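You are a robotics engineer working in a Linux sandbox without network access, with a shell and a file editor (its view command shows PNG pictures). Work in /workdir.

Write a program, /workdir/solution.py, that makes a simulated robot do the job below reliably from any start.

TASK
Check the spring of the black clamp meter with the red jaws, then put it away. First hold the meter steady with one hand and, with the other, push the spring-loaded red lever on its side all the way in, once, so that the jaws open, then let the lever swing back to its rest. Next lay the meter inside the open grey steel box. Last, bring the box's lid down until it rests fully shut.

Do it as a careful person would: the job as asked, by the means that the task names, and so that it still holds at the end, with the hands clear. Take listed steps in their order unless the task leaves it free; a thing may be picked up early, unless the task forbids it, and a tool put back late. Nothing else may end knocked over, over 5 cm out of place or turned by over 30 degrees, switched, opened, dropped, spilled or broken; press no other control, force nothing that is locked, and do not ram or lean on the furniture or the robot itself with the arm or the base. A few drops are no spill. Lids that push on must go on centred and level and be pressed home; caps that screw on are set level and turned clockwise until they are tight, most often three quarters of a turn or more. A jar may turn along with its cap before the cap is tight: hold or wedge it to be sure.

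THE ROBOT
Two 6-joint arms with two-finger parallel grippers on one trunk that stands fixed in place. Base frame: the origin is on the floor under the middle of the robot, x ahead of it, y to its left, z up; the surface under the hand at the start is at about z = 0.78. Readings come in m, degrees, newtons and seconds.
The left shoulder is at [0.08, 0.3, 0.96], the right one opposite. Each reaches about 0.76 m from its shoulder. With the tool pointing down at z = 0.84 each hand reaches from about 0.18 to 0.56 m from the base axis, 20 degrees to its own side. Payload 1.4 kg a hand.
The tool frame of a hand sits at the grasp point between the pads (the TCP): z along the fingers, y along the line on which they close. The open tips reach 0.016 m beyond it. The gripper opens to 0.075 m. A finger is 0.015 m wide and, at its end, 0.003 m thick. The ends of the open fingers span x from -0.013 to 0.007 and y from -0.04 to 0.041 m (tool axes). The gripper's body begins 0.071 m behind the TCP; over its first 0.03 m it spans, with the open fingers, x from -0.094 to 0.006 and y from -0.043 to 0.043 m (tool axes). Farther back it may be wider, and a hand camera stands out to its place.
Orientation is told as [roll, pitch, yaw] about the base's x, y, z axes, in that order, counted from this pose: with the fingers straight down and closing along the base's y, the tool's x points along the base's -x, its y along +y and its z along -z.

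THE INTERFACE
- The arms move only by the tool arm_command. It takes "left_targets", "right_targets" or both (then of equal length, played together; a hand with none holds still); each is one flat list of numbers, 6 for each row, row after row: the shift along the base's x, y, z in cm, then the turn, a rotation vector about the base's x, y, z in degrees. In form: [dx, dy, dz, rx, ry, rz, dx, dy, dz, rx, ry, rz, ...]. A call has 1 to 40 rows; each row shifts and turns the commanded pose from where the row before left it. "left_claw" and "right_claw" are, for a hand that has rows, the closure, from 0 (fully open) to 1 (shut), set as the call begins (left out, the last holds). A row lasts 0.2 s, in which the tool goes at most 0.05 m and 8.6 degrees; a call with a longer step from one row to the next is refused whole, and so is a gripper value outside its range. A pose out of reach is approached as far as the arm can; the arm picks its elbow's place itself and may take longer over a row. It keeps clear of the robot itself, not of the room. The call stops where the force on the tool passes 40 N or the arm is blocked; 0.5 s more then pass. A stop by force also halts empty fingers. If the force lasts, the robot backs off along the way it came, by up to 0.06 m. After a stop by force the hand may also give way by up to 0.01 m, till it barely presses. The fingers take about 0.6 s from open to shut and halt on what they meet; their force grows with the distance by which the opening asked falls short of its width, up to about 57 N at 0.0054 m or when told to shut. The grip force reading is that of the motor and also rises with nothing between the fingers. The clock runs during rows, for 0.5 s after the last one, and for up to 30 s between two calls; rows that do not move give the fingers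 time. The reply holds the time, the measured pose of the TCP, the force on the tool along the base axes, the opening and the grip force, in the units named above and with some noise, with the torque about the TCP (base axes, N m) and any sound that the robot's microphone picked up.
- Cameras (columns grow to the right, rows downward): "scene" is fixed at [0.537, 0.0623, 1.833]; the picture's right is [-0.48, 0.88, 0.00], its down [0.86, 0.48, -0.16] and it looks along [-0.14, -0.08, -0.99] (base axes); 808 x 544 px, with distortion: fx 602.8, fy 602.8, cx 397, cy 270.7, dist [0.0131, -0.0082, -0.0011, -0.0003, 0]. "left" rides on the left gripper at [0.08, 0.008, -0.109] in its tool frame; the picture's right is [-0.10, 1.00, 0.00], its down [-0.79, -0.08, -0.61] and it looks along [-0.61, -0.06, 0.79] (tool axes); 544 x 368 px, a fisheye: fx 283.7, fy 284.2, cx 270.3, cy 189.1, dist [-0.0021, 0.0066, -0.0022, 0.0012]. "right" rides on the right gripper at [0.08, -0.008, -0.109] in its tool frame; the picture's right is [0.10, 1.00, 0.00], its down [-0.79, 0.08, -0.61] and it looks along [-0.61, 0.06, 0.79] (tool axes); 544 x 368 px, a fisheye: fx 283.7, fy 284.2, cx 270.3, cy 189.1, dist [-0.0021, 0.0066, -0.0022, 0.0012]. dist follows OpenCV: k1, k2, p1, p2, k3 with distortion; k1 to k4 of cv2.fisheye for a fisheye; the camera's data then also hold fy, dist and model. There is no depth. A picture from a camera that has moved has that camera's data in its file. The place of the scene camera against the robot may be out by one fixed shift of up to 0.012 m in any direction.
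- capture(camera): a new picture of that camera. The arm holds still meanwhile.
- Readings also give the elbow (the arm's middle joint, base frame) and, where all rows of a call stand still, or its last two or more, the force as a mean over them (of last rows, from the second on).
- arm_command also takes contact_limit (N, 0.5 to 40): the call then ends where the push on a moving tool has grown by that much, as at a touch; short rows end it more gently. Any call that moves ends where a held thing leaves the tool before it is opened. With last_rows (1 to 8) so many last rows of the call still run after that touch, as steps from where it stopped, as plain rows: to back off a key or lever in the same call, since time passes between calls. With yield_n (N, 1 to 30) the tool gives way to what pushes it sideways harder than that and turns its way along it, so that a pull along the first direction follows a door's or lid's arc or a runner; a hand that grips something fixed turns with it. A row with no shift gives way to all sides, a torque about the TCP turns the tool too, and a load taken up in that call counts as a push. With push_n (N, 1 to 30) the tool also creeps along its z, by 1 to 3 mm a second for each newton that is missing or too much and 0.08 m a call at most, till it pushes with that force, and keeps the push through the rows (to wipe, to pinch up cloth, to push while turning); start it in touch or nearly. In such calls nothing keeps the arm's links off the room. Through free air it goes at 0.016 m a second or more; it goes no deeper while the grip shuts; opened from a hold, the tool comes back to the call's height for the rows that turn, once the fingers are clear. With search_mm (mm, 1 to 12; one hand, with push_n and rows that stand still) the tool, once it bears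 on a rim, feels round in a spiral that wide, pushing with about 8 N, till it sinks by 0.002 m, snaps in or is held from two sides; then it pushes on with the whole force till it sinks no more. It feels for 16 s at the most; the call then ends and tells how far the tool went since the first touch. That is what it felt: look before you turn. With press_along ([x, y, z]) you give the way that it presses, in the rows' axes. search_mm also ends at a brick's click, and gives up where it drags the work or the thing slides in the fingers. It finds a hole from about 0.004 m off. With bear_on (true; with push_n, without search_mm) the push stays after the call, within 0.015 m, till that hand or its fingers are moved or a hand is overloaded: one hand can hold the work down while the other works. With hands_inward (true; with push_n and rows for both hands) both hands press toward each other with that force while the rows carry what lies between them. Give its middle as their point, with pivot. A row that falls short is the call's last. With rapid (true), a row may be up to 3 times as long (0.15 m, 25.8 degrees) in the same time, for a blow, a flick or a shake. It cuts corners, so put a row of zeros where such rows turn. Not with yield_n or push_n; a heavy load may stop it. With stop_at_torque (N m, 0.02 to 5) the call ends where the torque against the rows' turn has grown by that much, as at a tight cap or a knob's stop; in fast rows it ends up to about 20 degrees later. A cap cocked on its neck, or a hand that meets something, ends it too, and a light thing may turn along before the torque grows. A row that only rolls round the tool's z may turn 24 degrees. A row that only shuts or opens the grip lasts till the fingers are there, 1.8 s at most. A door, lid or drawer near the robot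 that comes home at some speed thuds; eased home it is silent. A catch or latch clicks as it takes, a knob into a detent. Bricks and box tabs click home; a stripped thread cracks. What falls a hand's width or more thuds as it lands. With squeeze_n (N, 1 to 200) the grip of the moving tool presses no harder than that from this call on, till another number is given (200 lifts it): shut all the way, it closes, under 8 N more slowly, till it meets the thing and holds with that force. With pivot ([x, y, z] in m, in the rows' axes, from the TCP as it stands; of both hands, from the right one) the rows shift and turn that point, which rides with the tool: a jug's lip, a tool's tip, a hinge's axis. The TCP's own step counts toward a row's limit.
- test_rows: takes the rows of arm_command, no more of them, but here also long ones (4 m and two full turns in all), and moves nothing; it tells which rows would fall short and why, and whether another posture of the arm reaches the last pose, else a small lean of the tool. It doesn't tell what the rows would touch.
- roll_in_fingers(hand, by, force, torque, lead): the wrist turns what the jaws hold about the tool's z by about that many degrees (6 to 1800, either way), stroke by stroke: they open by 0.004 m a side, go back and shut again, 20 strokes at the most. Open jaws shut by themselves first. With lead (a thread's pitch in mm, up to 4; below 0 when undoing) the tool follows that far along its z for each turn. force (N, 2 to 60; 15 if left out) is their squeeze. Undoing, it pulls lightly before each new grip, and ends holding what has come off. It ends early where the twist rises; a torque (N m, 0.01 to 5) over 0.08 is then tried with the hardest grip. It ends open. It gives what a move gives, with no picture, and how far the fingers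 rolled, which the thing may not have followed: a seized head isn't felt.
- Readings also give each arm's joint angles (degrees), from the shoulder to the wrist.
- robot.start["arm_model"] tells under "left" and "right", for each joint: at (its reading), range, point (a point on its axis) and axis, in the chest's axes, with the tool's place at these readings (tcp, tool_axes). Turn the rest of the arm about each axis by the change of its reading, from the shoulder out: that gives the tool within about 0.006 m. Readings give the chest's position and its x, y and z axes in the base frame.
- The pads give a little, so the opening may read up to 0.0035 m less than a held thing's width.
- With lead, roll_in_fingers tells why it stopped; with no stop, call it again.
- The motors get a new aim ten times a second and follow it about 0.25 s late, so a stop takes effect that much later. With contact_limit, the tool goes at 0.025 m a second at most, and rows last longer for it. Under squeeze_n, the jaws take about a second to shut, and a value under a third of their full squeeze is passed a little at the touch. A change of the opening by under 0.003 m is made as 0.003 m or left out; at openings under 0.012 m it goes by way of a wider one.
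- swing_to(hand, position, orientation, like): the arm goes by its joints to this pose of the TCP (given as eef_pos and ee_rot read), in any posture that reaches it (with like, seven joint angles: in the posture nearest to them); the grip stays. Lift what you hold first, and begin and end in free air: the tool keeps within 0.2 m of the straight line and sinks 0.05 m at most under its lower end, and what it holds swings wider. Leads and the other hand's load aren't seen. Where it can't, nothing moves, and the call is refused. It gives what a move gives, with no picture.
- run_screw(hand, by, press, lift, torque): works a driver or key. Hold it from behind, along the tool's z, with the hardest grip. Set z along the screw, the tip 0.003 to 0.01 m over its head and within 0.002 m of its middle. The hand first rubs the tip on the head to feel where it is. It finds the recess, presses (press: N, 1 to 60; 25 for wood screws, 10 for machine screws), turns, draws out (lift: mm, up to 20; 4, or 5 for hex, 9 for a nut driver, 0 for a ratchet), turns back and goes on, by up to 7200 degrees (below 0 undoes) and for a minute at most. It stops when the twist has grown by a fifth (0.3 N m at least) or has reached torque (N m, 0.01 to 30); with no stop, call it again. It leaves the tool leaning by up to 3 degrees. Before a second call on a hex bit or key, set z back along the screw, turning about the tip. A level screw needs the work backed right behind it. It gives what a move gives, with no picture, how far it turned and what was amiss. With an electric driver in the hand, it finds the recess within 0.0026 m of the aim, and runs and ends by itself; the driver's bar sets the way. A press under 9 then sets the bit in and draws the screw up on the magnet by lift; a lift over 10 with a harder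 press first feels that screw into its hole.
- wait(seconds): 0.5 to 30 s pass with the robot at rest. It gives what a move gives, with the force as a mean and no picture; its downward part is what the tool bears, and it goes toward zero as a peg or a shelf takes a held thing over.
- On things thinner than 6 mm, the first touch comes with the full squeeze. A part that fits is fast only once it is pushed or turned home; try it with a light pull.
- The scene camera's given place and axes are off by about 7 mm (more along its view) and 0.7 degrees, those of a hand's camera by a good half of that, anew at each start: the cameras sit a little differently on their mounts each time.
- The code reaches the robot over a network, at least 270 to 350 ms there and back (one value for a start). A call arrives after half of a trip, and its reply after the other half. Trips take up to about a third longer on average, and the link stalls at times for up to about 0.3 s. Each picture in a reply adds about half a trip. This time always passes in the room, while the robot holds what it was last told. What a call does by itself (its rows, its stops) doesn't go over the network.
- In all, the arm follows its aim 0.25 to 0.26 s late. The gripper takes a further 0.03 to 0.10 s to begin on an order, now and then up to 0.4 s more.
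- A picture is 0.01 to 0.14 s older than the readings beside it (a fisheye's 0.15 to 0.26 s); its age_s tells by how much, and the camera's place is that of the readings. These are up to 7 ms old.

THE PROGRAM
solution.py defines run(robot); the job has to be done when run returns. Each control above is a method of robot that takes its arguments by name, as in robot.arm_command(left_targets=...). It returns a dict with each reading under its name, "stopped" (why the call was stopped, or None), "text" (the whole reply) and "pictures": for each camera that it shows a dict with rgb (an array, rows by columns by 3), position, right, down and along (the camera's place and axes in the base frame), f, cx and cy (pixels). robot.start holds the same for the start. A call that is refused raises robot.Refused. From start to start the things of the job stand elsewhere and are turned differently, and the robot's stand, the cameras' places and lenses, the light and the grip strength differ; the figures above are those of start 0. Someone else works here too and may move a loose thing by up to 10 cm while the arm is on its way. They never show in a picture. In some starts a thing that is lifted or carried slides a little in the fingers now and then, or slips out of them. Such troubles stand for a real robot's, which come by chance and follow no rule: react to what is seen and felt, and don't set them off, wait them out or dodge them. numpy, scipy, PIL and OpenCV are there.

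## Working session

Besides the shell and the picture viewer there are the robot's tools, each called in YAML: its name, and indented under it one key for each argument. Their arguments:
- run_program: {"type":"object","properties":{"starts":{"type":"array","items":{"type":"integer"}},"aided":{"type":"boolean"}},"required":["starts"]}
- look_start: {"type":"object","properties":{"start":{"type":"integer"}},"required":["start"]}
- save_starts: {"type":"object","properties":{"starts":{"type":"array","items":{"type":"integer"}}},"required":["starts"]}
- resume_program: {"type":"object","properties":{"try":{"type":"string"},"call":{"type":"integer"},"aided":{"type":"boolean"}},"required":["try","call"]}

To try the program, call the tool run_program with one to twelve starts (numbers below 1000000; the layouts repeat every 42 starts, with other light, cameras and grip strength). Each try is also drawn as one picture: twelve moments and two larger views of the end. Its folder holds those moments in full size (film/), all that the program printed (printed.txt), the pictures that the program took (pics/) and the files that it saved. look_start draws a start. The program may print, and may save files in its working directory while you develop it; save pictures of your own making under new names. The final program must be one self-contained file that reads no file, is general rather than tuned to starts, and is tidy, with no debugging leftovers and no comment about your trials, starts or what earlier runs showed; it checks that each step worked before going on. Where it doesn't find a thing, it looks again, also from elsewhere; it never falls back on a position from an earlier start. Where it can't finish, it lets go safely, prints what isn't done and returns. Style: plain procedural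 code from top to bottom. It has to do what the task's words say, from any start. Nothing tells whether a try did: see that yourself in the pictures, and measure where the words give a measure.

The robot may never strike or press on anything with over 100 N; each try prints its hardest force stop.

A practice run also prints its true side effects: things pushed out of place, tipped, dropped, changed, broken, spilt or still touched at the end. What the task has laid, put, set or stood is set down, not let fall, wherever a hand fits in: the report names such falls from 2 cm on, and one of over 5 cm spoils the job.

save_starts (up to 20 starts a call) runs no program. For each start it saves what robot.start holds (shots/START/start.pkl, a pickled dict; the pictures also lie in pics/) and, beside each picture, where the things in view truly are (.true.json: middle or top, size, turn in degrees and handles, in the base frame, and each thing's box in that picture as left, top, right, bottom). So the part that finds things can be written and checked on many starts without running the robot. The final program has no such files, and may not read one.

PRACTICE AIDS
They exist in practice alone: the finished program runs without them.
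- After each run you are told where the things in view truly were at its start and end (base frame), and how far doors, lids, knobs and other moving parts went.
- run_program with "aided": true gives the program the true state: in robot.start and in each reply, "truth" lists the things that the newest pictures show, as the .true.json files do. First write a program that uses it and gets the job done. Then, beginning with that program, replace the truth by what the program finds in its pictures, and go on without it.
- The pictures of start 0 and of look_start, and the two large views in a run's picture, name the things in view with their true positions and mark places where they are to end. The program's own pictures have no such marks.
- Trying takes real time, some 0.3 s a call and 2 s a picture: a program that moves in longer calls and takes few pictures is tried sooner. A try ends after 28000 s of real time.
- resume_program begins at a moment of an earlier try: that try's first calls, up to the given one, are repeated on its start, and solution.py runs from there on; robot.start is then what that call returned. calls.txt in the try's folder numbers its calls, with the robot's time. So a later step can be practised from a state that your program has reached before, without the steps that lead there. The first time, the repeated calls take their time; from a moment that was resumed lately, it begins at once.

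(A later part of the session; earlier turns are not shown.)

```bash
cd /workdir/dev; cat parts/60_meter_plans* parts/65_lid_plans*
```

```text
# ---------------------------------------------------------------- planning the work on the meter
# Grips, pushes and touches are poses of the tool in the meter's frame. Where a hand cannot do the next step, the meter
# is first carried to a place on the bench where it can. Where the fingers do not fit round it, it is dragged out.

HELD_GAP, HOLD_FORCE, BENCH_FRICTION = 0.06, 10, 4
# The push goes by small steps up to a first force or bend of the arm. Then the lever is looked at after each of the
# higher forces; once it is nearly in, the next takes it to its stop.
FIRST_FORCE, FIRST_BEND, PUSH_FORCES = 8, 0.04, (11, 14, 17, 20)
NEARLY_IN, FULLY_IN = 20, 23
HOVER, OVER_BENCH, OVER_BOX = 0.06, 0.022, 0.07
PUSH_START, PUSH_HOVER, TOUCH_HOVER = shift(0.009, -0.028, 0), shift(0.009, -0.055, 0.05), shift(0, 0, -0.045)
ROLLS, TOO_TIGHT = (0, -6, 6, -12, 12), 8


def grip_at(turn, pitch, front):
    """Fingers round the meter's body, their tips just off the bench, behind the lever by as much as front tells."""
    T = spin(0, 0, turn) @ DOWN @ spin(0, pitch, 0)
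    balls = place_balls(T, finger_balls(OPEN))
    low = balls[balls[:, 2] < lowest(balls) + 0.022]
    return shift(front - (low[:, 0] + low[:, 3]).max(), 0, -0.0095 - lowest(balls)) @ T


def push_at(turn, lean, pitch):
    """Shut fingers whose straight edge holds the middle of the lever all the way in, and what speaks against them.

    The more they lean, the sooner their tip meets the meter's body under the lever.
    """
    T = spin(lean, 0, 0) @ spin(0, pitch, 0) @ spin(0, 0, turn) @ DOWN
    edge, corner, heel = place(T, [(0.0035, 0, 0.009), (0.007, 0, TIP), (-0.007, 0, TIP)])
    drop = max(corner[2] - heel[2], 0)
    depth = 0.009 - 0.00012 * lean - drop / 2
    T = shift(0.0002 * lean - 0.005 - edge[0], -0.037 - edge[1], -depth - corner[2]) @ T
    balls = place_balls(T, finger_balls(0))
    backs, jaw = balls[finger_balls(0)[:, 2] < -0.012], place(hinged(METER, LEVER_TRAVEL), JAW * [1, -1, 1])
    room = (want(lowest(backs) - METER_BODY[0][2], 0.006, 0.014)
            + want(clearance(backs, [(np.eye(4), *METER_BODY)]), 0.003, 0.007)
            + want(between(balls, np.c_[jaw, [JAW_RADIUS] * len(jaw)]), 0.005, 0.012))
    return T, ((lean - 6) / 12) ** 2 + (pitch / 50) ** 2 + (drop / 0.005) ** 2 + room


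def touch_at(x, turn, lean, pitch):
    """Shut fingers whose tips stand on top of the meter's body, and what speaks against them."""
    T = spin(0, 0, turn) @ DOWN @ spin(lean, pitch, 0)
    balls = place_balls(T, finger_balls(0))
    tip = place(T, [(0, 0, TIP)])[0]
    return shift(x - tip[0], -tip[1], METER_BODY[1][2] - lowest(balls)) @ T, (lean ** 2 + pitch ** 2) / 1600


GRIPS, GRIP_COSTS = map(np.array, zip(*[
    (grip_at(turn, pitch, front), (pitch / 40) ** 2 + cost)
    for turn, pitches, fronts in ((180, (-30, -15, 0, 15, 30), ((-0.032, 0), (-0.048, 0.3), (-0.064, 2))),
                                  (0, (-30, -15, 0, 15), ((-0.032, 0.3), (-0.048, 2))))
    for pitch in pitches for front, cost in fronts]))
PUSHES, PUSH_COSTS = map(np.array, zip(*[
    push_at(turn, lean, pitch)
    for turn in range(-165, 0, 30) for lean in (6, 14, 22, 30) for pitch in (-15, 0, 15, 30)]))
TOUCHES, TOUCH_COSTS = map(np.array, zip(*[
    touch_at(x, turn, lean, pitch) for x in (-0.065, -0.03, 0.005) for turn in range(0, 360, 20)
    for lean in (-36, -18, 0, 18, 36) for pitch in (-36, -18, 0, 18, 36) if np.hypot(lean, pitch) < 42]))
# Ways that have gone wrong, each as (where the thing lay, what kind of way, hand, number); they count as dearer.
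mishaps = []


def worry(places, kind, count):
    """The added cost of each way of this kind (last index) with each hand (first index) at each of the places."""
    cost = np.zeros((2, len(places), count))
    for at, what, hand, number in mishaps:
        if what == kind:
            cost[HANDS.index(hand), near(places, at, 0.035, 20), number] += 1.5
    return cost


def leaning(grip, roll):
    """The grip with the hand leaning to one side."""
    T = shift(*grip[:3, 3]) @ spin(roll, 0, 0) @ shift(*-grip[:3, 3]) @ grip
    upright, leant = lowest(place_balls(np.array([grip, T]), finger_balls(OPEN)))
    return shift(0, 0, upright - leant - 0.0002 * abs(roll)) @ T


def grip_costs(places, roll=0, up=HOVER, enough=0.05):
    """The cost of each grip (last index) with each hand (first index) on the meter at each of its places."""
    T = places[:, None] @ np.array([leaning(grip, roll) for grip in GRIPS])
    costs = [[reach_cost(hand, shift(0, 0, z) @ T, hand_balls(OPEN), open_box_blocks(), enough=enough)
              for z in (0, up)] for hand in HANDS]
    return np.max(costs, 1) + GRIP_COSTS + (roll / 7) ** 2 + worry(places, "grip", len(GRIPS))


def arms_apart(hand, q, other_q):
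    """The least distance from either arm to the other arm and its hand."""
    tool_balls = np.vstack([PALM_BALLS[::3], CAMERA_BALLS[-1:]])
    a, b, n = body_balls(hand, q, tool_balls), body_balls(OTHER[hand], other_q, tool_balls), len(tool_balls)
    return np.minimum(between(a[..., n:, :], b), between(a[..., :n, :], b[..., n:, :]))


def check_costs(places, grips):
    """The cost of holding the meter and pushing its lever, by place, holding hand, grip and push.

    The arms must have room both where they are and where they aim while they press.
    """
    gaps = between(place_balls(GRIPS, hand_balls(HELD_GAP))[:, None], place_balls(PUSHES, hand_balls(0)))
    pair = 2 * want(gaps, 0.01, 0.03) + PUSH_COSTS
    usable, blocks, way = np.isfinite(pair).any(0), obstacles(False), places[:, :3, 1]
    total, shunned = np.full((len(places), 2) + pair.shape, np.inf), worry(places, "push", len(PUSHES))
    for k, (holder, pusher) in enumerate(OTHER.items()):
        held = np.isfinite(grips[k]).any(1)
        push = np.full((len(places), len(PUSHES)), np.inf)
        push[np.ix_(held, usable)] = np.max(
            [reach_cost(pusher, places[held, None] @ stage @ PUSHES[usable], hand_balls(gap), blocks)
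             for stage, gap in ((np.eye(4), 0), (PUSH_START, 0), (PUSH_HOVER, OPEN))], 0)
        i, p = np.nonzero(np.isfinite(push))
        T = places[i] @ PUSHES[p]
        q, per_newton = joints_for(pusher, T), strain(pusher, T, way[i], T[:, :3, 3])
        bent = q + PUSH_FORCES[0] * per_newton
        lag = apart(arm_at(pusher, bent)[0], T)[0]
        push[i, p] += (want(joint_room(bent + [0, 0, 8, 0, 0, 0]), 0, 6) + 2 * want(bent[:, 2], 30, 75)
                       + (np.maximum(lag - 0.05, 0) / 0.015) ** 2 + shunned[k, i, p])
        cost = grips[k, i] + pair[:, p].T + push[i, p, None]
        j, g = np.nonzero(np.isfinite(cost))
        T = places[i[j]] @ GRIPS[g]
        holding = joints_for(holder, T)
        back = strain(holder, T, -HOLD_FORCE * UP - (PUSH_FORCES[0] - BENCH_FRICTION) * way[i[j]], T[:, :3, 3])
        standing = arms_apart(holder, holding, q[j])
        aiming = np.minimum(arms_apart(holder, holding + back, (q + PUSH_FORCES[1] * per_newton)[j]),
                            clearance(body_balls(holder, holding + back, PALM_BALLS), stand_blocks()))
        total[i[j], k, g, p[j]] = cost[j, g] + 3 * want(standing, 0.015, 0.05) + 3 * want(aiming, -0.005, 0.025)
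    return total


def room_costs(places):
    """What speaks against each of these places for the meter on the bench."""
    balls = place_balls(places, METER_BALLS)
    return (want(clearance(balls, obstacles(False)), 0.025, 0.06)
            + want(balls[:, :10, 0].min(1) - world["edge"], 0.02, 0.045))


def bench_places():
    """Places for the meter on the free bench, and what speaks against each."""
    x, y, yaw = grid(world["edge"] + np.arange(0.04, 0.23, 0.02), np.arange(-0.3, 0.31, 0.025), range(0, 360, 15))
    places = shift(x, y, METER_Z) @ spin(0, 0, yaw)
    cost = room_costs(places)
    return places[np.isfinite(cost)], cost[np.isfinite(cost)]


def box_places():
    """Places for the meter in the box, and the cost of each grip with each hand there."""
    x, y, yaw, turn, roll = grid(np.arange(-0.03, 0.031, 0.015), np.arange(-0.03, 0.031, 0.015),
                                 np.arange(-30, 31, 10), (0, 180), (-16, -8, 0, 8, 16))
    places = (world["box"] @ shift(x, y, 0.019 + 0.022 * np.sin(np.radians(abs(roll))))
              @ spin(0, 0, yaw + turn) @ spin(roll, 0, 0))
    cost = 2 * want(clearance(place_balls(places, METER_BALLS), wall_blocks()), 0.008, 0.025) + (roll / 10) ** 2
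    places, cost = places[np.isfinite(cost)], cost[np.isfinite(cost)]
    return places, grip_costs(places, up=OVER_BOX, enough=0.03) + cost[:, None]


def carry_costs(grips, ends):
    """The cost from each place on, if the meter is carried away from it and set down at one of the ends."""
    return 1.5 + (grips + ends.min(1, keepdims=True)).min((0, 2))


def by_stages(grips, wary, onward):
    """The cost from each place on, if the meter may first be carried to other places on the bench."""
    for _ in range(2):
        onward = np.minimum(onward, carry_costs(grips, grips + (wary + onward)[:, None]))
    return onward


def plan_drag():
    """The step that drags the meter to where it is easy to take, or None."""
    meter, blocks = world["meter"], obstacles(False)
    angle, length = grid(np.radians(range(0, 360, 20)), (0.04, 0.07, 0.1))
    ways = shift(*np.array([np.cos(angle), np.sin(angle)])[:, None] * np.linspace(0, length, 6), 0)
    gaps = clearance(place_balls(ways @ meter, METER_BALLS), blocks)
    ends = room_costs(ways[-1] @ meter) + grip_costs(ways[-1] @ meter).min((0, 2)) + 10 * length
    good = (gaps.min(0) > np.minimum(gaps[0] - 0.002, 0.025)) & (ends < TOO_TIGHT)
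    if in_box(meter) or not good.any():
        return None
    ways, ends, T, plans = ways[:, good], ends[good], meter @ TOUCHES, []
    for hand, shunned in zip(HANDS, worry(meter[None], "touch", len(TOUCHES))[:, 0]):
        cost = TOUCH_COSTS + shunned + reach_cost(hand, T @ TOUCH_HOVER, hand_balls(OPEN), blocks, 0.01)
        for number in np.argsort(cost + reach_cost(hand, T, hand_balls(0), blocks, 0.01))[:20]:
            total = cost[number] + ends + reach_cost(hand, ways @ T[number], hand_balls(0), blocks, 0.01).max(0)
            plans.append((total.min(), ("drag", hand, number, ways[-1, total.argmin(), :3, 3])))
    cost, step = min(plans, key=lambda plan: plan[0])
    return step if np.isfinite(cost) else None


def next_step(checked):
    """The next thing to do with the meter, or None.

    It is ("check", holding hand, grip's number, push's number), ("carry", hand, grip's number, roll, place) or
    ("drag", hand, touch's number, shift).
    """
    takes = np.array([grip_costs(world["meter"][None], roll) for roll in ROLLS])
    step = plan_drag() if takes.min() > TOO_TIGHT else None
    if step:
        return step
    places, wary = bench_places()
    elsewhere = ~near(places, world["meter"], 0.02, 10)
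    places, wary = np.concatenate([world["meter"][None], places[elsewhere]]), np.r_[np.inf, wary[elsewhere]]
    grips = grip_costs(places)
    inside, ends = box_places()
    onward = by_stages(grips, wary, carry_costs(grips, ends))
    if not checked:
        batches = np.array_split(np.arange(len(places)), 1 + len(places) // 100)
        check = np.concatenate([check_costs(places[batch], grips[:, batch]) for batch in batches])
        stay = 2 * check.min((1, 2, 3)) + np.minimum(onward, 20)
        onward = by_stages(grips, wary, stay)
        if np.isfinite(stay[0]) and stay[0] <= onward[0] + 1:
            k, g, p = np.unravel_index(check[0].argmin(), check[0].shape)
            return "check", HANDS[k], g, p
        inside, ends = inside[:0], ends[:, :0]
    far = 0.5 * np.linalg.norm(places[:, :2, 3] - places[0, :2, 3], axis=1)
    total = takes.min(0) + np.concatenate([ends, grips + (wary + onward + far)[:, None]], 1)
    if np.isinf(total.min()):
        return plan_drag()
    k, i, g = np.unravel_index(total.argmin(), total.shape)
    return "carry", HANDS[k], g, ROLLS[takes[:, k, 0, g].argmin()], np.concatenate([inside, places])[i]


# ---------------------------------------------------------------- planning the way of the lid
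# The open fingers go round the lid's edge: one tips it forward, the other takes its weight and lets it down.

LID_ANGLES = (96, 88, 79, 70, 60, 50, 40, 30, 21, 12)
LID_ENTRY, LID_EXIT = 0.06, 0.045
# Places on the lid's lower edge, in the shut box's frame: z points into the lid and y up.
LID_EDGES = ([shift(x, -0.083, 0.054) @ spin(0, 0, 180) @ spin(90, 0, 0) for x in (-0.085, 0, 0.085)]
             + [shift(0.124 * side, y, 0.054) @ spin(0, 0, -90 * side) @ spin(90, 0, 0)
                for side in (-1, 1) for y in (-0.05, -0.02)])


def lid_holds(edge, flip):
    """Poses of the tool, in the shut box's frame, in which the lid rests on one finger, and the cost of each.

    The second cost counts while the other finger has to push the lid. The third counts where the finger is drawn out:
    a lid that rests on the finger's slanted back edge may catch on it.
    """
    dip, skew, twist, depth = grid(range(-24, 49, 12), range(-60, 61, 15), (-24, -12, 0, 12, 24), (0.028, 0.04, 0.054))
    T = (edge @ spin(dip, 0, 0) @ spin(0, skew, 0) @ spin(0, 0, twist + 90 - 90 * flip)
         @ shift(0.003, flip * OPEN / 2, depth - TIP))
    fingers, lid = finger_balls(OPEN), [(np.eye(4), *block) for block in (BOX_LID, LID_HANDLE)]
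    lower = fingers[:, 1] * flip < 0
    for _ in range(2):
        T = shift(0, 0, clearance(place_balls(T, fingers[lower]), lid)) @ T
    tips = place(T, [(0, -flip * OPEN / 2, TIP), (0, flip * OPEN / 2, TIP)])
    radius = np.linalg.norm((tips - BOX["hinge"][0])[..., 1:], axis=-1)
    overlap = np.minimum(BOX["hinge"][0][1] - BOX_LID[0][1] - radius, BOX_LID[1][0] - abs(tips[..., 0]))
    cost = (2 * want(overlap[:, 0], 0.013, 0.025)
            + 2 * want(clearance(place_balls(T, fingers[~lower]), lid), 0.006, 0.02)
            + 2 * want(clearance(place_balls(T, np.vstack([PALM_BALLS, CAMERA_BALLS])), lid), 0.012, 0.03)
            + (twist / 50) ** 2)
    good = np.isfinite(cost)
    return T[good], cost[good], 2 * want(overlap[good, 1], 0.013, 0.028), np.maximum(-flip * twist[good], 0) / 4


def lid_way(hand, edge, holds, cost, pushing, leaving):
    """The cost of the best way of this hand through these holds, and its poses from entry to exit."""
    box, room = world["box"], room_blocks() + [(world["box"], *BOX_BASE)]
    total, stages, best = np.zeros(1), [], (np.inf, None)
    for angle in LID_ANGLES:
        lid = box @ hinged(BOX, angle)
        T, here = lid @ holds, cost + (pushing if 55 < angle < 90 else 0)
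        if stages:
            cosine = (T[:, :3, :3].reshape(-1, 9) @ stages[-1][0][:, :3, :3].reshape(-1, 9).T - 1) / 2
            ways = total + np.where(cosine > np.cos(np.radians(21)), 8 * (1 - cosine), np.inf)
            before, here = ways.argmin(1), here + ways.min(1)
        else:
            before = np.zeros(len(T), int)
            entry = T @ shift(0, 0, np.linspace(0, -LID_ENTRY, 3))[:, None]
            here = here + 2 * reach_cost(hand, entry, hand_balls(OPEN), lid_blocks(LID_OPEN), 0.009, 0.024).max(0)
        go = np.flatnonzero(np.isfinite(here))
        here[go] += reach_cost(hand, T[go], hand_balls(OPEN), room, 0.005, 0.015)
        go = np.flatnonzero(np.isfinite(here))
        behind = body_balls(hand, joints_for(hand, T[go]), CAMERA_BALLS)
        here[go] += want(clearance(behind, lid_blocks(angle) + lid_blocks(min(angle + 15, LID_OPEN))), 0.012, 0.04)
        go = np.flatnonzero(np.isfinite(here))
        if not len(go):
            break
        total = here[go]
        stages.append((T[go], before[go]))
        if angle < 55:
            exits = shift(*-LID_EXIT * (lid @ edge)[:3, 2]) @ T[go]
            ends = total + leaving[go] + reach_cost(hand, exits, hand_balls(OPEN), room, 0.005, 0.015) + 0.8 * angle
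            if ends.min() < best[0]:
                k = ends.argmin()
                way = [exits[k]]
                for poses, earlier in reversed(stages):
                    way, k = [poses[k]] + way, earlier[k]
                best = ends.min(), [way[0] @ shift(0, 0, -LID_ENTRY)] + way
    return best


def plan_lid():
    """The hand that lets the lid down, the number of its way and the tool's poses in the box's frame; or None."""
    plans, ways = [], [(edge, flip) for edge in LID_EDGES for flip in (-1, 1)]
    shunned = worry(world["box"][None], "lid", len(ways))[:, 0]
    for number, (edge, flip) in enumerate(ways):
        holds = lid_holds(edge, flip)
        for k, hand in enumerate(HANDS):
            cost, way = lid_way(hand, edge, *holds)
            plans.append((cost + 3 * shunned[k, number], hand, number, way))
    _, hand, number, way = min(plans, key=lambda plan: plan[0])
    return None if way is None else (hand, number, inverse(world["box"]) @ np.array(way))
```

```bash
cd /workdir/dev; cat parts/70_robot*
```

```text
# ---------------------------------------------------------------- moving
# Each hand keeps how far it is turned off its reading (twist), its commanded pose (aim), how far that is set ahead
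# against friction (lead), its joint angles before it began to press (slack), and the poses, in its own frame, of the
# meter in its fingers (load) and of its camera (mount).

link = {"robot": None, "reading": None, "doubt": None, "click": False}
hands = {hand: {"twist": np.zeros(3), "lead": np.zeros(6), "aim": np.eye(4), "slack": None, "load": None, "mount": None,
                "mount_match": 0.0} for hand in HANDS}
# Friction keeps each joint at least this many degrees behind its aim, so the aim is set ahead by as much.
JOINT_LAG = np.array([0.15, 0.55, 0.35, 0.22, 0.22, 0.15])
PARK = np.array([-55.0, 0, 112, 48, 90, 0])


class Setback(Exception):
    """A step did not work; the hands let go and the job is taken up again from what is seen."""


def reading(hand, name):
    return link["reading"][f"{hand}_{name}"]


def read_tool(hand):
    turn = Rotation.from_euler("xyz", reading(hand, "ee_rot"), degrees=True).as_matrix()
    return pose(turn, reading(hand, "eef_pos") + offsets[hand]) @ DOWN


def tool(hand):
    return read_tool(hand) @ spin(*hands[hand]["twist"])


def aim(hand):
    return shift(*offsets[hand]) @ hands[hand]["aim"]


def reset_aim(hand):
    hands[hand].update(aim=shift(*-offsets[hand]) @ read_tool(hand), lead=np.zeros(6), slack=None)


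def bend_of(hand):
    """By how many degrees each joint is behind its aim."""
    return joints_for(hand, aim(hand)) - joints_for(hand, read_tool(hand))


def as_read(hand, T):
    """The reading at which the tool is truly at T. The turn is made good only as far as the joints allow."""
    options = T @ spin(*np.outer(-hands[hand]["twist"], np.linspace(1, 0, 5)))
    room = joint_room(joints_for(hand, options) + [0, 0, 4, 0, 0, 0])
    return options[np.argmax(np.minimum(room, 0))]


def arm_now(hand):
    return body_balls(hand, np.delete(reading(hand, "joint angles"), 2), hand_balls(reading(hand, "finger_gap")))


def command(rows, **claw):
    """Plays each hand's rows. Gives the hands that fell short of a row, which ends the call, and raises at a stop."""
    targets = {f"{hand}_targets": [float(v) for v in np.ravel(rows[hand])] for hand in rows}
    link["reading"] = reply = link["robot"].arm_command(**targets, **claw)
    link["click"] |= "click" in str(reply.get("heard"))
    if reply["stopped"]:
        for hand in HANDS:
            reset_aim(hand)
        raise Setback(f"the robot stopped ({reply['stopped']})")
    short = re.findall(r"(left|right) hand out of reach.*?row (\d+).*?short by ([\d.]+) m", reply["text"])
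    played = {hand: np.array(rows[hand][:int(short[0][1]) if short else None]) for hand in rows}
    for hand, _, missing in short:
        played[hand][-1] *= max(1 - 100 * float(missing) / (np.linalg.norm(played[hand][-1, :3]) + 1e-6), 0)
    for hand, state in ((hand, hands[hand]) for hand in rows):
        for row in played[hand]:
            state["aim"] = pose((spin(*row[3:]) @ state["aim"])[:3, :3], state["aim"][:3, 3] + row[:3] / 100)
    return [hand for hand, _, _ in short]


def rows_along(way):
    return np.c_[100 * np.diff(way[:, :3, 3], axis=0), spin_of(way[1:] @ inverse(way[:-1]))]


def glide(hand, poses, step):
    """Moves the tool through the poses, easing in and out, by at most step in a row."""
    way = [read_tool(hand)]
    for T in poses:
        way += list(line(way[-1], as_read(hand, T), 0.01, 3))
    effort = np.cumsum([0] + [max(np.divide(apart(A, B), (step, 5.5))) + 1e-9 for A, B in zip(way, way[1:])])
    pace = np.array([1 / 3])
    while pace.sum() < effort[-1]:
        k = np.arange(len(pace) + 1) + 1
        pace = np.minimum(np.minimum(k, k[::-1]) / 3, 1)
    marks = np.cumsum(np.r_[0, pace]) * effort[-1] / pace.sum()
    q = np.stack([np.interp(marks, effort, joint) for joint in joints_for(hand, np.array(way)).T], 1)
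    lead = [hands[hand]["lead"]]
    for change in np.diff(q, axis=0):
        lead.append(np.clip(lead[-1] + 3 * change, -JOINT_LAG, JOINT_LAG))
    aims = np.clip(q + lead - lead[0] + bend_of(hand), JOINT_LOW - [0, 0, 10, 0, 0, 0], JOINT_HIGH)
    hands[hand]["lead"], rows = lead[-1], rows_along(np.array([aim(hand), *arm_at(hand, aims[1:])[0]]))
    for first in range(0, len(rows), 40):
        if command({hand: rows[first:first + 40]}):
            reset_aim(hand)
            raise Setback(f"the {hand} hand cannot reach that far")


def try_glide(hand, poses, step):
    try:
        glide(hand, poses, step)
    except Setback as trouble:
        print("Note:", trouble)
        return False
    return True


def move(hand, T, within=0.003):
    """Moves the tool straight to T and takes up the lag of the soft joints."""
    for _ in range(3):
        if not near(read_tool(hand), as_read(hand, T), within, 500 * within):
            glide(hand, [T], 0.012)


def brace(hand):
    """Notes and gives the joint angles at which the hand presses on nothing, before it begins to."""
    hands[hand]["slack"] = joints_for(hand, aim(hand))
    return hands[hand]["slack"]


def press(*stages):
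    """Takes the aims of braced hands through the stages. A stage gives each hand's joint angles.

    If one hand can go no farther, the other goes on alone.
    """
    braced = [hand for hand in stages[0] if hands[hand]["slack"] is not None]
    while braced:
        q = [np.array([joints_for(hand, aim(hand)) for hand in braced])]
        for stage in stages:
            goal = np.clip([stage[hand] for hand in braced], JOINT_LOW, JOINT_HIGH)
            q += list(np.linspace(q[-1], goal, 2 + min(int(abs(goal - q[-1]).max() / 1.5), 14))[1:])
        short = command({hand: rows_along(arm_at(hand, way)[0]) for hand, way in zip(braced, np.swapaxes(q, 0, 1))})
        braced, stages = [hand for hand in braced if short and hand not in short], stages[-1:]


def ease(hand):
    press({hand: hands[hand]["slack"]})
    hands[hand]["slack"] = None


def moving_balls(hand):
    balls, load = hand_balls(reading(hand, "finger_gap")), hands[hand]["load"]
    return balls if load is None else np.vstack([balls, place_balls(load, METER_BALLS)])


def travel(hand, T, within=0.004):
    """Moves the tool to T round all that is in the way."""
    empty = hands[hand]["load"] is None
    way = route(hand, tool(hand), T, moving_balls(hand), obstacles(empty), arm_now(OTHER[hand])[::2], not empty)
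    if way is None:
        raise Setback(f"the {hand} hand has no free way")
    glide(hand, way, 0.03 if empty else 0.022)
    move(hand, T, within)


def set_fingers(hand, closure):
    if abs(reading(hand, "finger_gap") - OPEN * (1 - closure)) > 0.002:
        command({hand: np.zeros((1, 6))}, **{f"{hand}_claw": closure})


def park(hand):
    """Takes the empty hand away from the things and out of the scene camera's way."""
    T = arm_at(hand, PARK)[0]
    if not near(tool(hand), T, 0.06, 20):
        if min(clearance(arm_now(hand), obstacles(True)), lowest(arm_now(hand)) - TABLE - 0.02) < 0.035:
            out = way_out(hand, tool(hand), moving_balls(hand), obstacles(True), arm_now(OTHER[hand])[::2])
            try_glide(hand, [out], 0.015)
        travel(hand, T, within=0.04)
    set_fingers(hand, 0)


# ---------------------------------------------------------------- looking

# For the scene camera and for a hand's: each thing's model, how many points of it must show and what share must match.
MODELS = {"meter": (METER, METER), "box": (BOX, BOX_CLOSE)}
ENOUGH = {"meter": ((80, 0.55), (80, 0.55)), "box": ((80, 0.45), (190, 0.65))}


def given_camera(picture):
    axes = np.array([picture["right"], picture["down"], picture["along"]]).T
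    return pose(Rotation.from_matrix(axes).as_matrix(), picture["position"])


def find_mount(hand, picture):
    """Works out from the outline of the open fingers where the hand's camera truly sits."""
    if hands[hand]["mount_match"] < 0.9 and reading(hand, "finger_gap") > 0.07:
        view = make_view(picture, shift(*offsets[hand]) @ given_camera(picture), np.zeros((0, 4)))
        found = locate(view, fingers_model(reading(hand, "finger_gap")), read_tool(hand), 0,
                       (0.003, 0.003, 0.006, 0.2, 0.2, 0.2, 0.1), view["camera"], span=8)
        if found["match"] >= hands[hand]["mount_match"]:
            hands[hand].update(mount=inverse(found["pose"]) @ view["camera"], mount_match=found["match"])


def look(camera, past_load=False):
    """A new view from that camera. With past_load, the meter in its fingers counts as part of the robot."""
    picture = link["robot"].capture(camera=camera)["pictures"][camera]
    balls = [arm_now(hand) + [0, 0, 0, 0.012 if camera == "scene" else 0.003] for hand in HANDS if hand != camera]
    if camera == "scene":
        return make_view(picture, given_camera(picture), np.vstack(balls))
    find_mount(camera, picture)
    own = [finger_balls(reading(camera, "finger_gap")), PALM_BALLS]
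    if past_load and hands[camera]["load"] is not None:
        own.append(place_balls(hands[camera]["load"], METER_BALLS + [0, 0, 0, 0.004]))
    balls.append(place_balls(tool(camera), np.vstack(own) + [0, 0, 0, 0.002]))
    return make_view(picture, tool(camera) @ hands[camera]["mount"], np.vstack(balls))


def best_of(fits):
    return max(fits, key=lambda found: found["score"])


def in_box(T):
    return bool(np.all(abs((inverse(world["box"]) @ T)[:2, 3]) < BOX_BASE[1][:2]))


def resting(name, T):
    """The pose put level at the height at which the thing rests there."""
    if name == "box":
        return levelled(T, TABLE)
    return levelled(T, METER_Z + 0.004 * (world["box"] is not None and in_box(T)))


def survey(names, camera="scene"):
    """Looks over the bench. Gives the names of the things that were not seen; they stay where they were last seen."""
    def fit_at(T, angle):
        tilt = 1 if camera == "scene" else 4
        return locate(view, MODELS[name][camera != "scene"], resting(name, T), angle,
                      (0.01, 0.01, 0.004 * tilt, tilt, tilt, 5, 0.1), span=8)

    view, missing = look(camera), []
    middle, half = shift(0.48, 0, METER_Z), (0.24, 0.46)
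    if camera == "scene":
        world["edge"] = bench_edge(view)
    for name in names:
        angles = (0, LID_OPEN) if name == "box" and world["lid moved"] else (LID_OPEN * (name == "box"),)
        fits = [fit_at(world[name], angle) for angle in angles if world[name] is not None]
        if not fits or best_of(fits)["match"] < 0.7:
            if name == "box":
                fits += [fit_at(T, angle) for angle in angles for T in search_box(view, middle, half, angle)]
            else:
                fits += [fit_at(T, 0) for T in search_meter(view, middle, half, range(0, 360, 8))]
        found = best_of(each for each in fits if not world["lid moved"] or each["angle"] < 45 or each["moving"] > 25)
        points, share = ENOUGH[name][camera != "scene"]
        if found["points"] > points and found["match"] > share:
            world[name] = resting(name, found["pose"])
            if name == "box":
                world["lid"] = found["angle"]
        else:
            missing.append(name)
    return missing


def find(name):
    """Looks for the thing with the scene camera and, failing that, with the hands' cameras from above the bench."""
    if not survey([name]):
        return
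    spots = [(world["edge"] + x, y, TABLE) for x in (0.15, 0.05) for y in (-0.25, 0.25, 0)]
    blocks = obstacles(True) + [(shift(0, 0, TABLE), (world["edge"], -1, 0), (1, 1, 0.25 * (world["box"] is None)))]
    for point in ([] if world[name] is None else [world[name][:3, 3]]) + spots:
        hand = "left" if point[1] > 0 else "right"
        T = vantage(hand, hands[hand]["mount"], point, blocks)
        if T is not None:
            travel(hand, T, within=0.03)
            missing = survey([name], hand)
            park(hand)
            if not missing:
                return
    raise Setback(f"the {name} is not to be seen")


def hand_error(hand, name, seen):
    """The offset and the twist of the hand that make the thing, which its camera sees so, lie where it is known to."""
    true_tool = world[name] @ inverse(seen) @ tool(hand)
    return offsets[hand] + (true_tool - tool(hand))[:3, 3], spin_of(inverse(read_tool(hand)) @ true_tool)


def adopt(hand, offset, twist):
    offsets[hand], hands[hand]["twist"] = offset, twist
    if not hands[OTHER[hand]]["twist"].any():
        offsets[OTHER[hand]] = offset * [1, 1, 0]


def spot(hand, name, held=False):
    """Looks at a resting thing with the hand's camera, to learn exactly how the hand stands to it.

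    A large surprise means that either the thing was moved or the hand is far off; the next survey tells which.
    """
    def fit_at(T):
        return locate(view, MODELS[name][1], T, world["lid"] * (name == "box"), (0.008, 0.008, 0.006, 3, 3, 4, 0.1),
                      shift(*tool(hand)[:3, 3]), span=12)

    view = look(hand, past_load=True)
    found = fit_at(world[name])
    if found["match"] < 0.7 and name == "meter" and not held:
        found = best_of([found, *map(fit_at, search_meter(view, world[name], (0.06, 0.06), range(0, 360, 8)))])
    if found["match"] < {"meter": 0.5, "box": 0.3}[name] or found["points"] < 40:
        raise Setback(f"the {hand} hand does not see the {name}")
    offset, twist = hand_error(hand, name, found["pose"])
    if np.linalg.norm(offset) > 0.06 or np.linalg.norm(twist) > 11:
        raise Setback(f"the {name} is not where it was")
    if np.linalg.norm((offset - offsets[hand])[:2]) > 0.022 and not held:
        link["doubt"] = name, world[name], (hand, offset, twist)
        raise Setback(f"the {name} is not where it was expected")
    adopt(hand, offset, twist)


def settle_doubt():
    if link["doubt"]:
        name, before, error = link["doubt"]
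        if near(world[name], before, 0.006, 3):
            adopt(*error)
    link["doubt"] = None


def gripping(hand):
    return abs(reading(hand, "finger_gap") - HELD_GAP) < 0.006 and reading(hand, "grasp_force") > 8


def check_load(hand):
    """Measures how the meter lies in the fingers."""
    if not gripping(hand):
        raise Setback("the meter is not between the fingers")
    found = locate(look(hand), METER, tool(hand) @ hands[hand]["load"], 0, (0.008, 0.002, 0.006, 4, 8, 2, 0.1),
                   tool(hand), span=12)
    if found["match"] > 0.5:
        hands[hand]["load"] = inverse(tool(hand)) @ found["pose"]


def lever_angle(holder):
    """How far the lever and the jaw on it stand from their rest, by the camera that shows them best; else nan."""
    fits, held = [], tool(holder) @ hands[holder]["load"]
    for camera, T in ((OTHER[holder], world["meter"]), (holder, held), ("scene", held)):
        view = look(camera)
        fits.append(best_of(locate(view, METER, T, angle, (0.004, 0.004, 0.003, 1.5, 1.5, 2, 5), span=8)
                            for angle in (0, 12, 24)))
    found = max(fits, key=lambda found: found["moving"] * found["match"])
    return found["angle"] if found["moving"] > 8 and found["match"] > 0.45 else np.nan


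def lid_angle(hand):
    """How far the lid that was let down still stands open, as the hand beside it sees it; nan if that is unclear.

    The look also tells how the hand stands to the box now.
    """
    view = look(hand)
    found = best_of(locate(view, BOX_CLOSE, world["box"], angle, (0.008, 0.008, 0.008, 2, 2, 2, 3),
                           shift(*tool(hand)[:3, 3]), span=12) for angle in (0, 8, 16))
    if found["match"] < 0.55:
        return np.nan
    offsets[hand] = hand_error(hand, "box", found["pose"])[0]
    return found["angle"]
```

```bash
cd /workdir/dev; cat parts/80_task*
```

```text
# ---------------------------------------------------------------- the job

JOB = {"checked": "pushing the lever all the way in", "sprang back": "seeing the lever swing back",
       "laid": "laying the meter in the box", "shut": "shutting the lid"}
done = dict.fromkeys(JOB, False)


def take(hand, grip):
    """Shuts the hand's fingers on the meter where it lies."""
    T = world["meter"] @ grip
    travel(hand, shift(0, 0, OVER_BOX if in_box(T) else HOVER) @ T, within=0.01)
    for _ in range(2):
        spot(hand, "meter")
        move(hand, shift(0, 0, 0.034) @ T)
    glide(hand, [T], 0.006)
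    spot(hand, "meter")
    if not near(tool(hand), T, 0.012, 10):
        raise Setback("the fingers did not get round the meter")
    move(hand, T)
    set_fingers(hand, 1)
    hands[hand]["load"] = inverse(tool(hand)) @ world["meter"]
    check_load(hand)


def release(hand, up):
    if gripping(hand):
        world["meter"] = resting("meter", tool(hand) @ hands[hand]["load"])
    hands[hand]["load"] = None
    set_fingers(hand, 0)
    try_glide(hand, [shift(0, 0, up) @ tool(hand)], 0.012)


def drag(hand, touch, way):
    """Sets the shut fingers on top of the meter and drags it along the bench. The soft arm has to aim farther."""
    T = world["meter"] @ touch
    travel(hand, T @ TOUCH_HOVER, within=0.01)
    for _ in range(2):
        spot(hand, "meter")
        move(hand, T @ TOUCH_HOVER)
    set_fingers(hand, 1)
    glide(hand, [T], 0.006)
    bend = bend_of(hand)
    press({hand: brace(hand) + strain(hand, T, -HOLD_FORCE * UP, T[:3, 3])})
    glide(hand, [shift(*way + 0.02 * unit(way)) @ tool(hand)], 0.005)
    hands[hand]["slack"] = joints_for(hand, read_tool(hand)) + bend
    ease(hand)
    world["meter"] = shift(*(tool(hand) - T)[:2, 3], 0) @ world["meter"]
    move(hand, world["meter"] @ touch @ TOUCH_HOVER, within=0.01)


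def watch_spring(holder):
    if done["checked"] and not done["sprang back"]:
        done["sprang back"] = lever_angle(holder) < 6


def push_lever(holder, push, down):
    """Drives the other hand's shut fingers against the lever until it gives no more, then back. Gives the angles seen.

    The soft arm bends under the load: each step sets the hand right again, and the bend tells how hard it pushes.
    The holder pushes back against it.
    """
    def measure():
        """How far the hand is short of the push, its force, and the part of its bend that comes of friction."""
        newtons = levers @ bend_of(pusher) / give
        return (push - inverse(meter) @ tool(pusher))[1, 3], newtons, bend_of(pusher) - per_newton * newtons

    def pushing(ahead, newtons):
        T = as_read(pusher, meter @ shift(0.45 * np.clip(ahead, 0, 0.02), -ahead, 0) @ push)
        return {pusher: joints_for(pusher, T) + friction + per_newton * newtons,
                holder: down + back * max(newtons - BENCH_FRICTION, 0)}

    pusher, meter, step, stuck, angles = OTHER[holder], world["meter"], 0.005, 0, []
    way, point = meter[:3, 1], place(meter, [(-0.002, -0.034, 0)])[0]
    per_newton, back = strain(pusher, meter @ push, way, point), strain(holder, tool(holder), -way, point)
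    levers = np.radians(per_newton) * JOINT_STIFFNESS
    give, clear = levers @ per_newton, brace(pusher)
    short, force, friction = measure()
    try:
        for _ in range(30):
            press(pushing(short - step * (1 - stuck), force + stuck * step / give))
            before, (short, force, friction) = short, measure()
            stuck = np.clip(1 - (before - short) / step, 0, 1)
            if force > FIRST_FORCE or apart(aim(pusher), read_tool(pusher))[0] > FIRST_BEND or short < -0.02:
                break
        for most in PUSH_FORCES:
            press(*[pushing(min(short, 0) - 0.012, most)] * 3)
            short, _, friction = measure()
            angles.append(lever_angle(holder))
            if short < -0.02 or angles[-1] > FULLY_IN or any(angle > NEARLY_IN for angle in angles[:-1]):
                break
        press(pushing(short, 0), {pusher: clear, holder: down})
    except Setback as trouble:
        print("Note:", trouble)
    hands[pusher]["slack"] = None
    return angles


def check_spring(holder, grip, push):
    """One hand holds the meter down on the bench; the other pushes the lever in once and lets it come back."""
    pusher = OTHER[holder]
    take(holder, grip)
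    down = brace(holder) + strain(holder, tool(holder), -HOLD_FORCE * UP, tool(holder)[:3, 3])
    press({holder: down})
    travel(pusher, world["meter"] @ PUSH_HOVER @ push, within=0.01)
    spot(pusher, "meter", held=True)
    set_fingers(pusher, 1)
    for up in (0.016, 0, 0):
        move(pusher, world["meter"] @ shift(0, 0, up) @ PUSH_START @ push)
        spot(pusher, "meter", held=True)
    if not gripping(holder):
        raise Setback("the meter is not between the fingers")
    done["checked"] = not all(angle < NEARLY_IN - 2 for angle in push_lever(holder, push, down))
    move(pusher, world["meter"] @ PUSH_START @ push, within=0.006)
    watch_spring(holder)
    move(pusher, world["meter"] @ PUSH_HOVER @ push, within=0.01)
    park(pusher)
    ease(holder)
    release(holder, HOVER)
    if not done["checked"]:
        raise Setback("the lever did not go in")


def lay(hand, grip, target):
    """Brings the held meter over the target, sets it down there and lets go."""
    def tool_at(up):
        """The tool's pose with the meter so far over its target, as level as the arm can hold it there."""
        load = hands[hand]["load"]
        options = np.array([target @ grip, *line(target @ grip, target @ inverse(load), 1, 3)])
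        askew = np.linalg.norm(spin_of(inverse(target) @ options @ load), axis=1)
        T = options[np.argmin(np.minimum(reach_cost(hand, options, hand_balls(OPEN), open_box_blocks()), 50)
                              + (askew / 6) ** 2)]
        rise = lowest(place_balls(target, METER_BALLS)) - lowest(place_balls(T @ load, METER_BALLS))
        return shift(*(target - T @ load)[:2, 3], rise + up) @ T

    boxed = in_box(target)
    high = OVER_BOX if boxed else OVER_BENCH
    travel(hand, tool_at(high))
    check_load(hand)
    for _ in range(2 * boxed):
        spot(hand, "box")
        move(hand, tool_at(high))
    glide(hand, [tool_at(0.012)], 0.008)
    if (tool(hand) - tool_at(0.012))[2, 3] < 0.012:
        move(hand, tool_at(0.012), within=0.005)
        glide(hand, [tool_at(-0.008)], 0.004)
    if (tool(hand) - tool_at(0))[2, 3] > (0.01 if boxed else 0.025):
        try_glide(hand, [tool_at(high)], 0.012)
        raise Setback("the meter met something on its way down")
    if not gripping(hand):
        raise Setback("the meter is not between the fingers")
    release(hand, OVER_BOX if boxed else HOVER)
    done["laid"] = boxed


def carry(hand, grip, roll, target):
    """Takes the meter to the target; if it cannot be laid there, it is put back."""
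    home, approach = world["meter"], leaning(GRIPS[grip], roll)
    take(hand, approach)
    watch_spring(hand)
    done["laid"] = False
    move(hand, shift(0, 0, OVER_BOX if in_box(home) else OVER_BENCH) @ tool(hand), within=0.008)
    check_load(hand)
    try:
        lay(hand, GRIPS[grip], target)
    except Setback:
        if gripping(hand):
            mishaps.append((target, "grip", hand, grip))
            lay(hand, approach, home)
        raise


def draw_out(hand, out):
    """Draws the finger from under the lid by this shift. While the lid stays on it, its tip and heel are let down."""
    lower = -np.sign(tool(hand)[2, 1])
    tip = shift(0, lower * OPEN / 2, TIP)
    for share, turn in ((1, 0), (0.25, -12 * lower), (0.4, -6 * lower)):
        try_glide(hand, [shift(*share * out) @ tool(hand) @ tip @ spin(turn / 2, 0, turn) @ inverse(tip)], 0.004)
        if link["click"] or lid_angle(hand) < 2.5:
            done["shut"], world["lid"] = True, 0
            break


def shut_lid(hand, way):
    """Takes the lid's edge between the open fingers, tips it forward, lets it down and draws the fingers out."""
    way = world["box"] @ way
    travel(hand, way[0] @ shift(0, 0, -0.015), within=0.01)
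    for _ in range(2):
        spot(hand, "box")
        move(hand, way[0])
    glide(hand, [way[1]], 0.006)
    if not near(tool(hand), way[1], 0.02, 12):
        try_glide(hand, [way[0]], 0.01)
        raise Setback("the fingers did not get round the lid")
    world["lid moved"], link["click"] = True, False
    if not try_glide(hand, way[2:-1], 0.012):
        for T in way[1 + np.argmin([apart(tool(hand), T)[0] for T in way[:-1]]):-1]:
            try_glide(hand, [T], 0.012)
    lid_angle(hand)
    try_glide(hand, [way[-2]], 0.006)
    draw_out(hand, (way[-1] - way[-2])[:3, 3])


def stand_back():
    """Sets down what is held, lets go and takes both hands away."""
    for hand in sorted(HANDS, key=lambda hand: hands[hand]["load"] is not None):
        try:
            ease(hand)
            if hands[hand]["load"] is not None:
                if gripping(hand):
                    height = lowest(place_balls(tool(hand), moving_balls(hand))) - TABLE
                    try_glide(hand, [shift(0, 0, -height - 0.005) @ tool(hand)], 0.005)
                release(hand, 0.04)
            park(hand)
        except (Setback, link["robot"].Refused) as trouble:
            print("Note:", trouble)


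def attempt(thing, ways, action, *arguments):
    """Runs the action. If it fails, its ways, each given as (kind, hand, number), are noted as mishaps."""
    at = world[thing]
    try:
        action(*arguments)
    except (Setback, link["robot"].Refused):
        mishaps.extend((at, *way) for way in ways)
        raise


def next_move():
    """Looks at the bench and does the next part of the job. Tells whether there was any to do."""
    find("box")
    if world["lid moved"] and world["lid"] < 45:
        done["shut"] |= link["click"]
        return False
    find("meter")
    settle_doubt()
    step = None if done["laid"] and in_box(world["meter"]) else next_step(done["checked"])
    if step and step[0] == "check":
        _, hand, grip, push = step
        attempt("meter", [("grip", hand, grip), ("push", hand, push)], check_spring, hand, GRIPS[grip], PUSHES[push])
    elif step and step[0] == "drag":
        _, hand, touch, way = step
        mishaps.append((world["meter"], "touch", hand, touch))
        drag(hand, TOUCHES[touch], way)
    elif step:
        _, hand, grip, roll, target = step
        attempt("meter", [("grip", hand, grip)], carry, hand, grip, roll, target)
    elif done["checked"] and in_box(world["meter"]):
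        plan = plan_lid()
        if plan is None:
            raise Setback("neither hand can reach the lid")
        hand, number, way = plan
        attempt("box", [("lid", hand, number)], shut_lid, hand, way)
    else:
        raise Setback("neither hand can take the meter")
    return True


def run(robot):
    link.update(robot=robot, reading=robot.start)
    for hand in HANDS:
        reset_aim(hand)
        find_mount(hand, robot.start["pictures"][hand])
    survey(["box", "meter"])
    stand_back()
    for _ in range(20):
        try:
            if not next_move():
                break
        except (Setback, robot.Refused) as trouble:
            print("Setback:", trouble)
        stand_back()
    left = [JOB[part] for part in JOB if not done[part]]
    print("Not done: " + "; ".join(left) if left else "Done: the spring is checked and the meter is shut in the box.")
```

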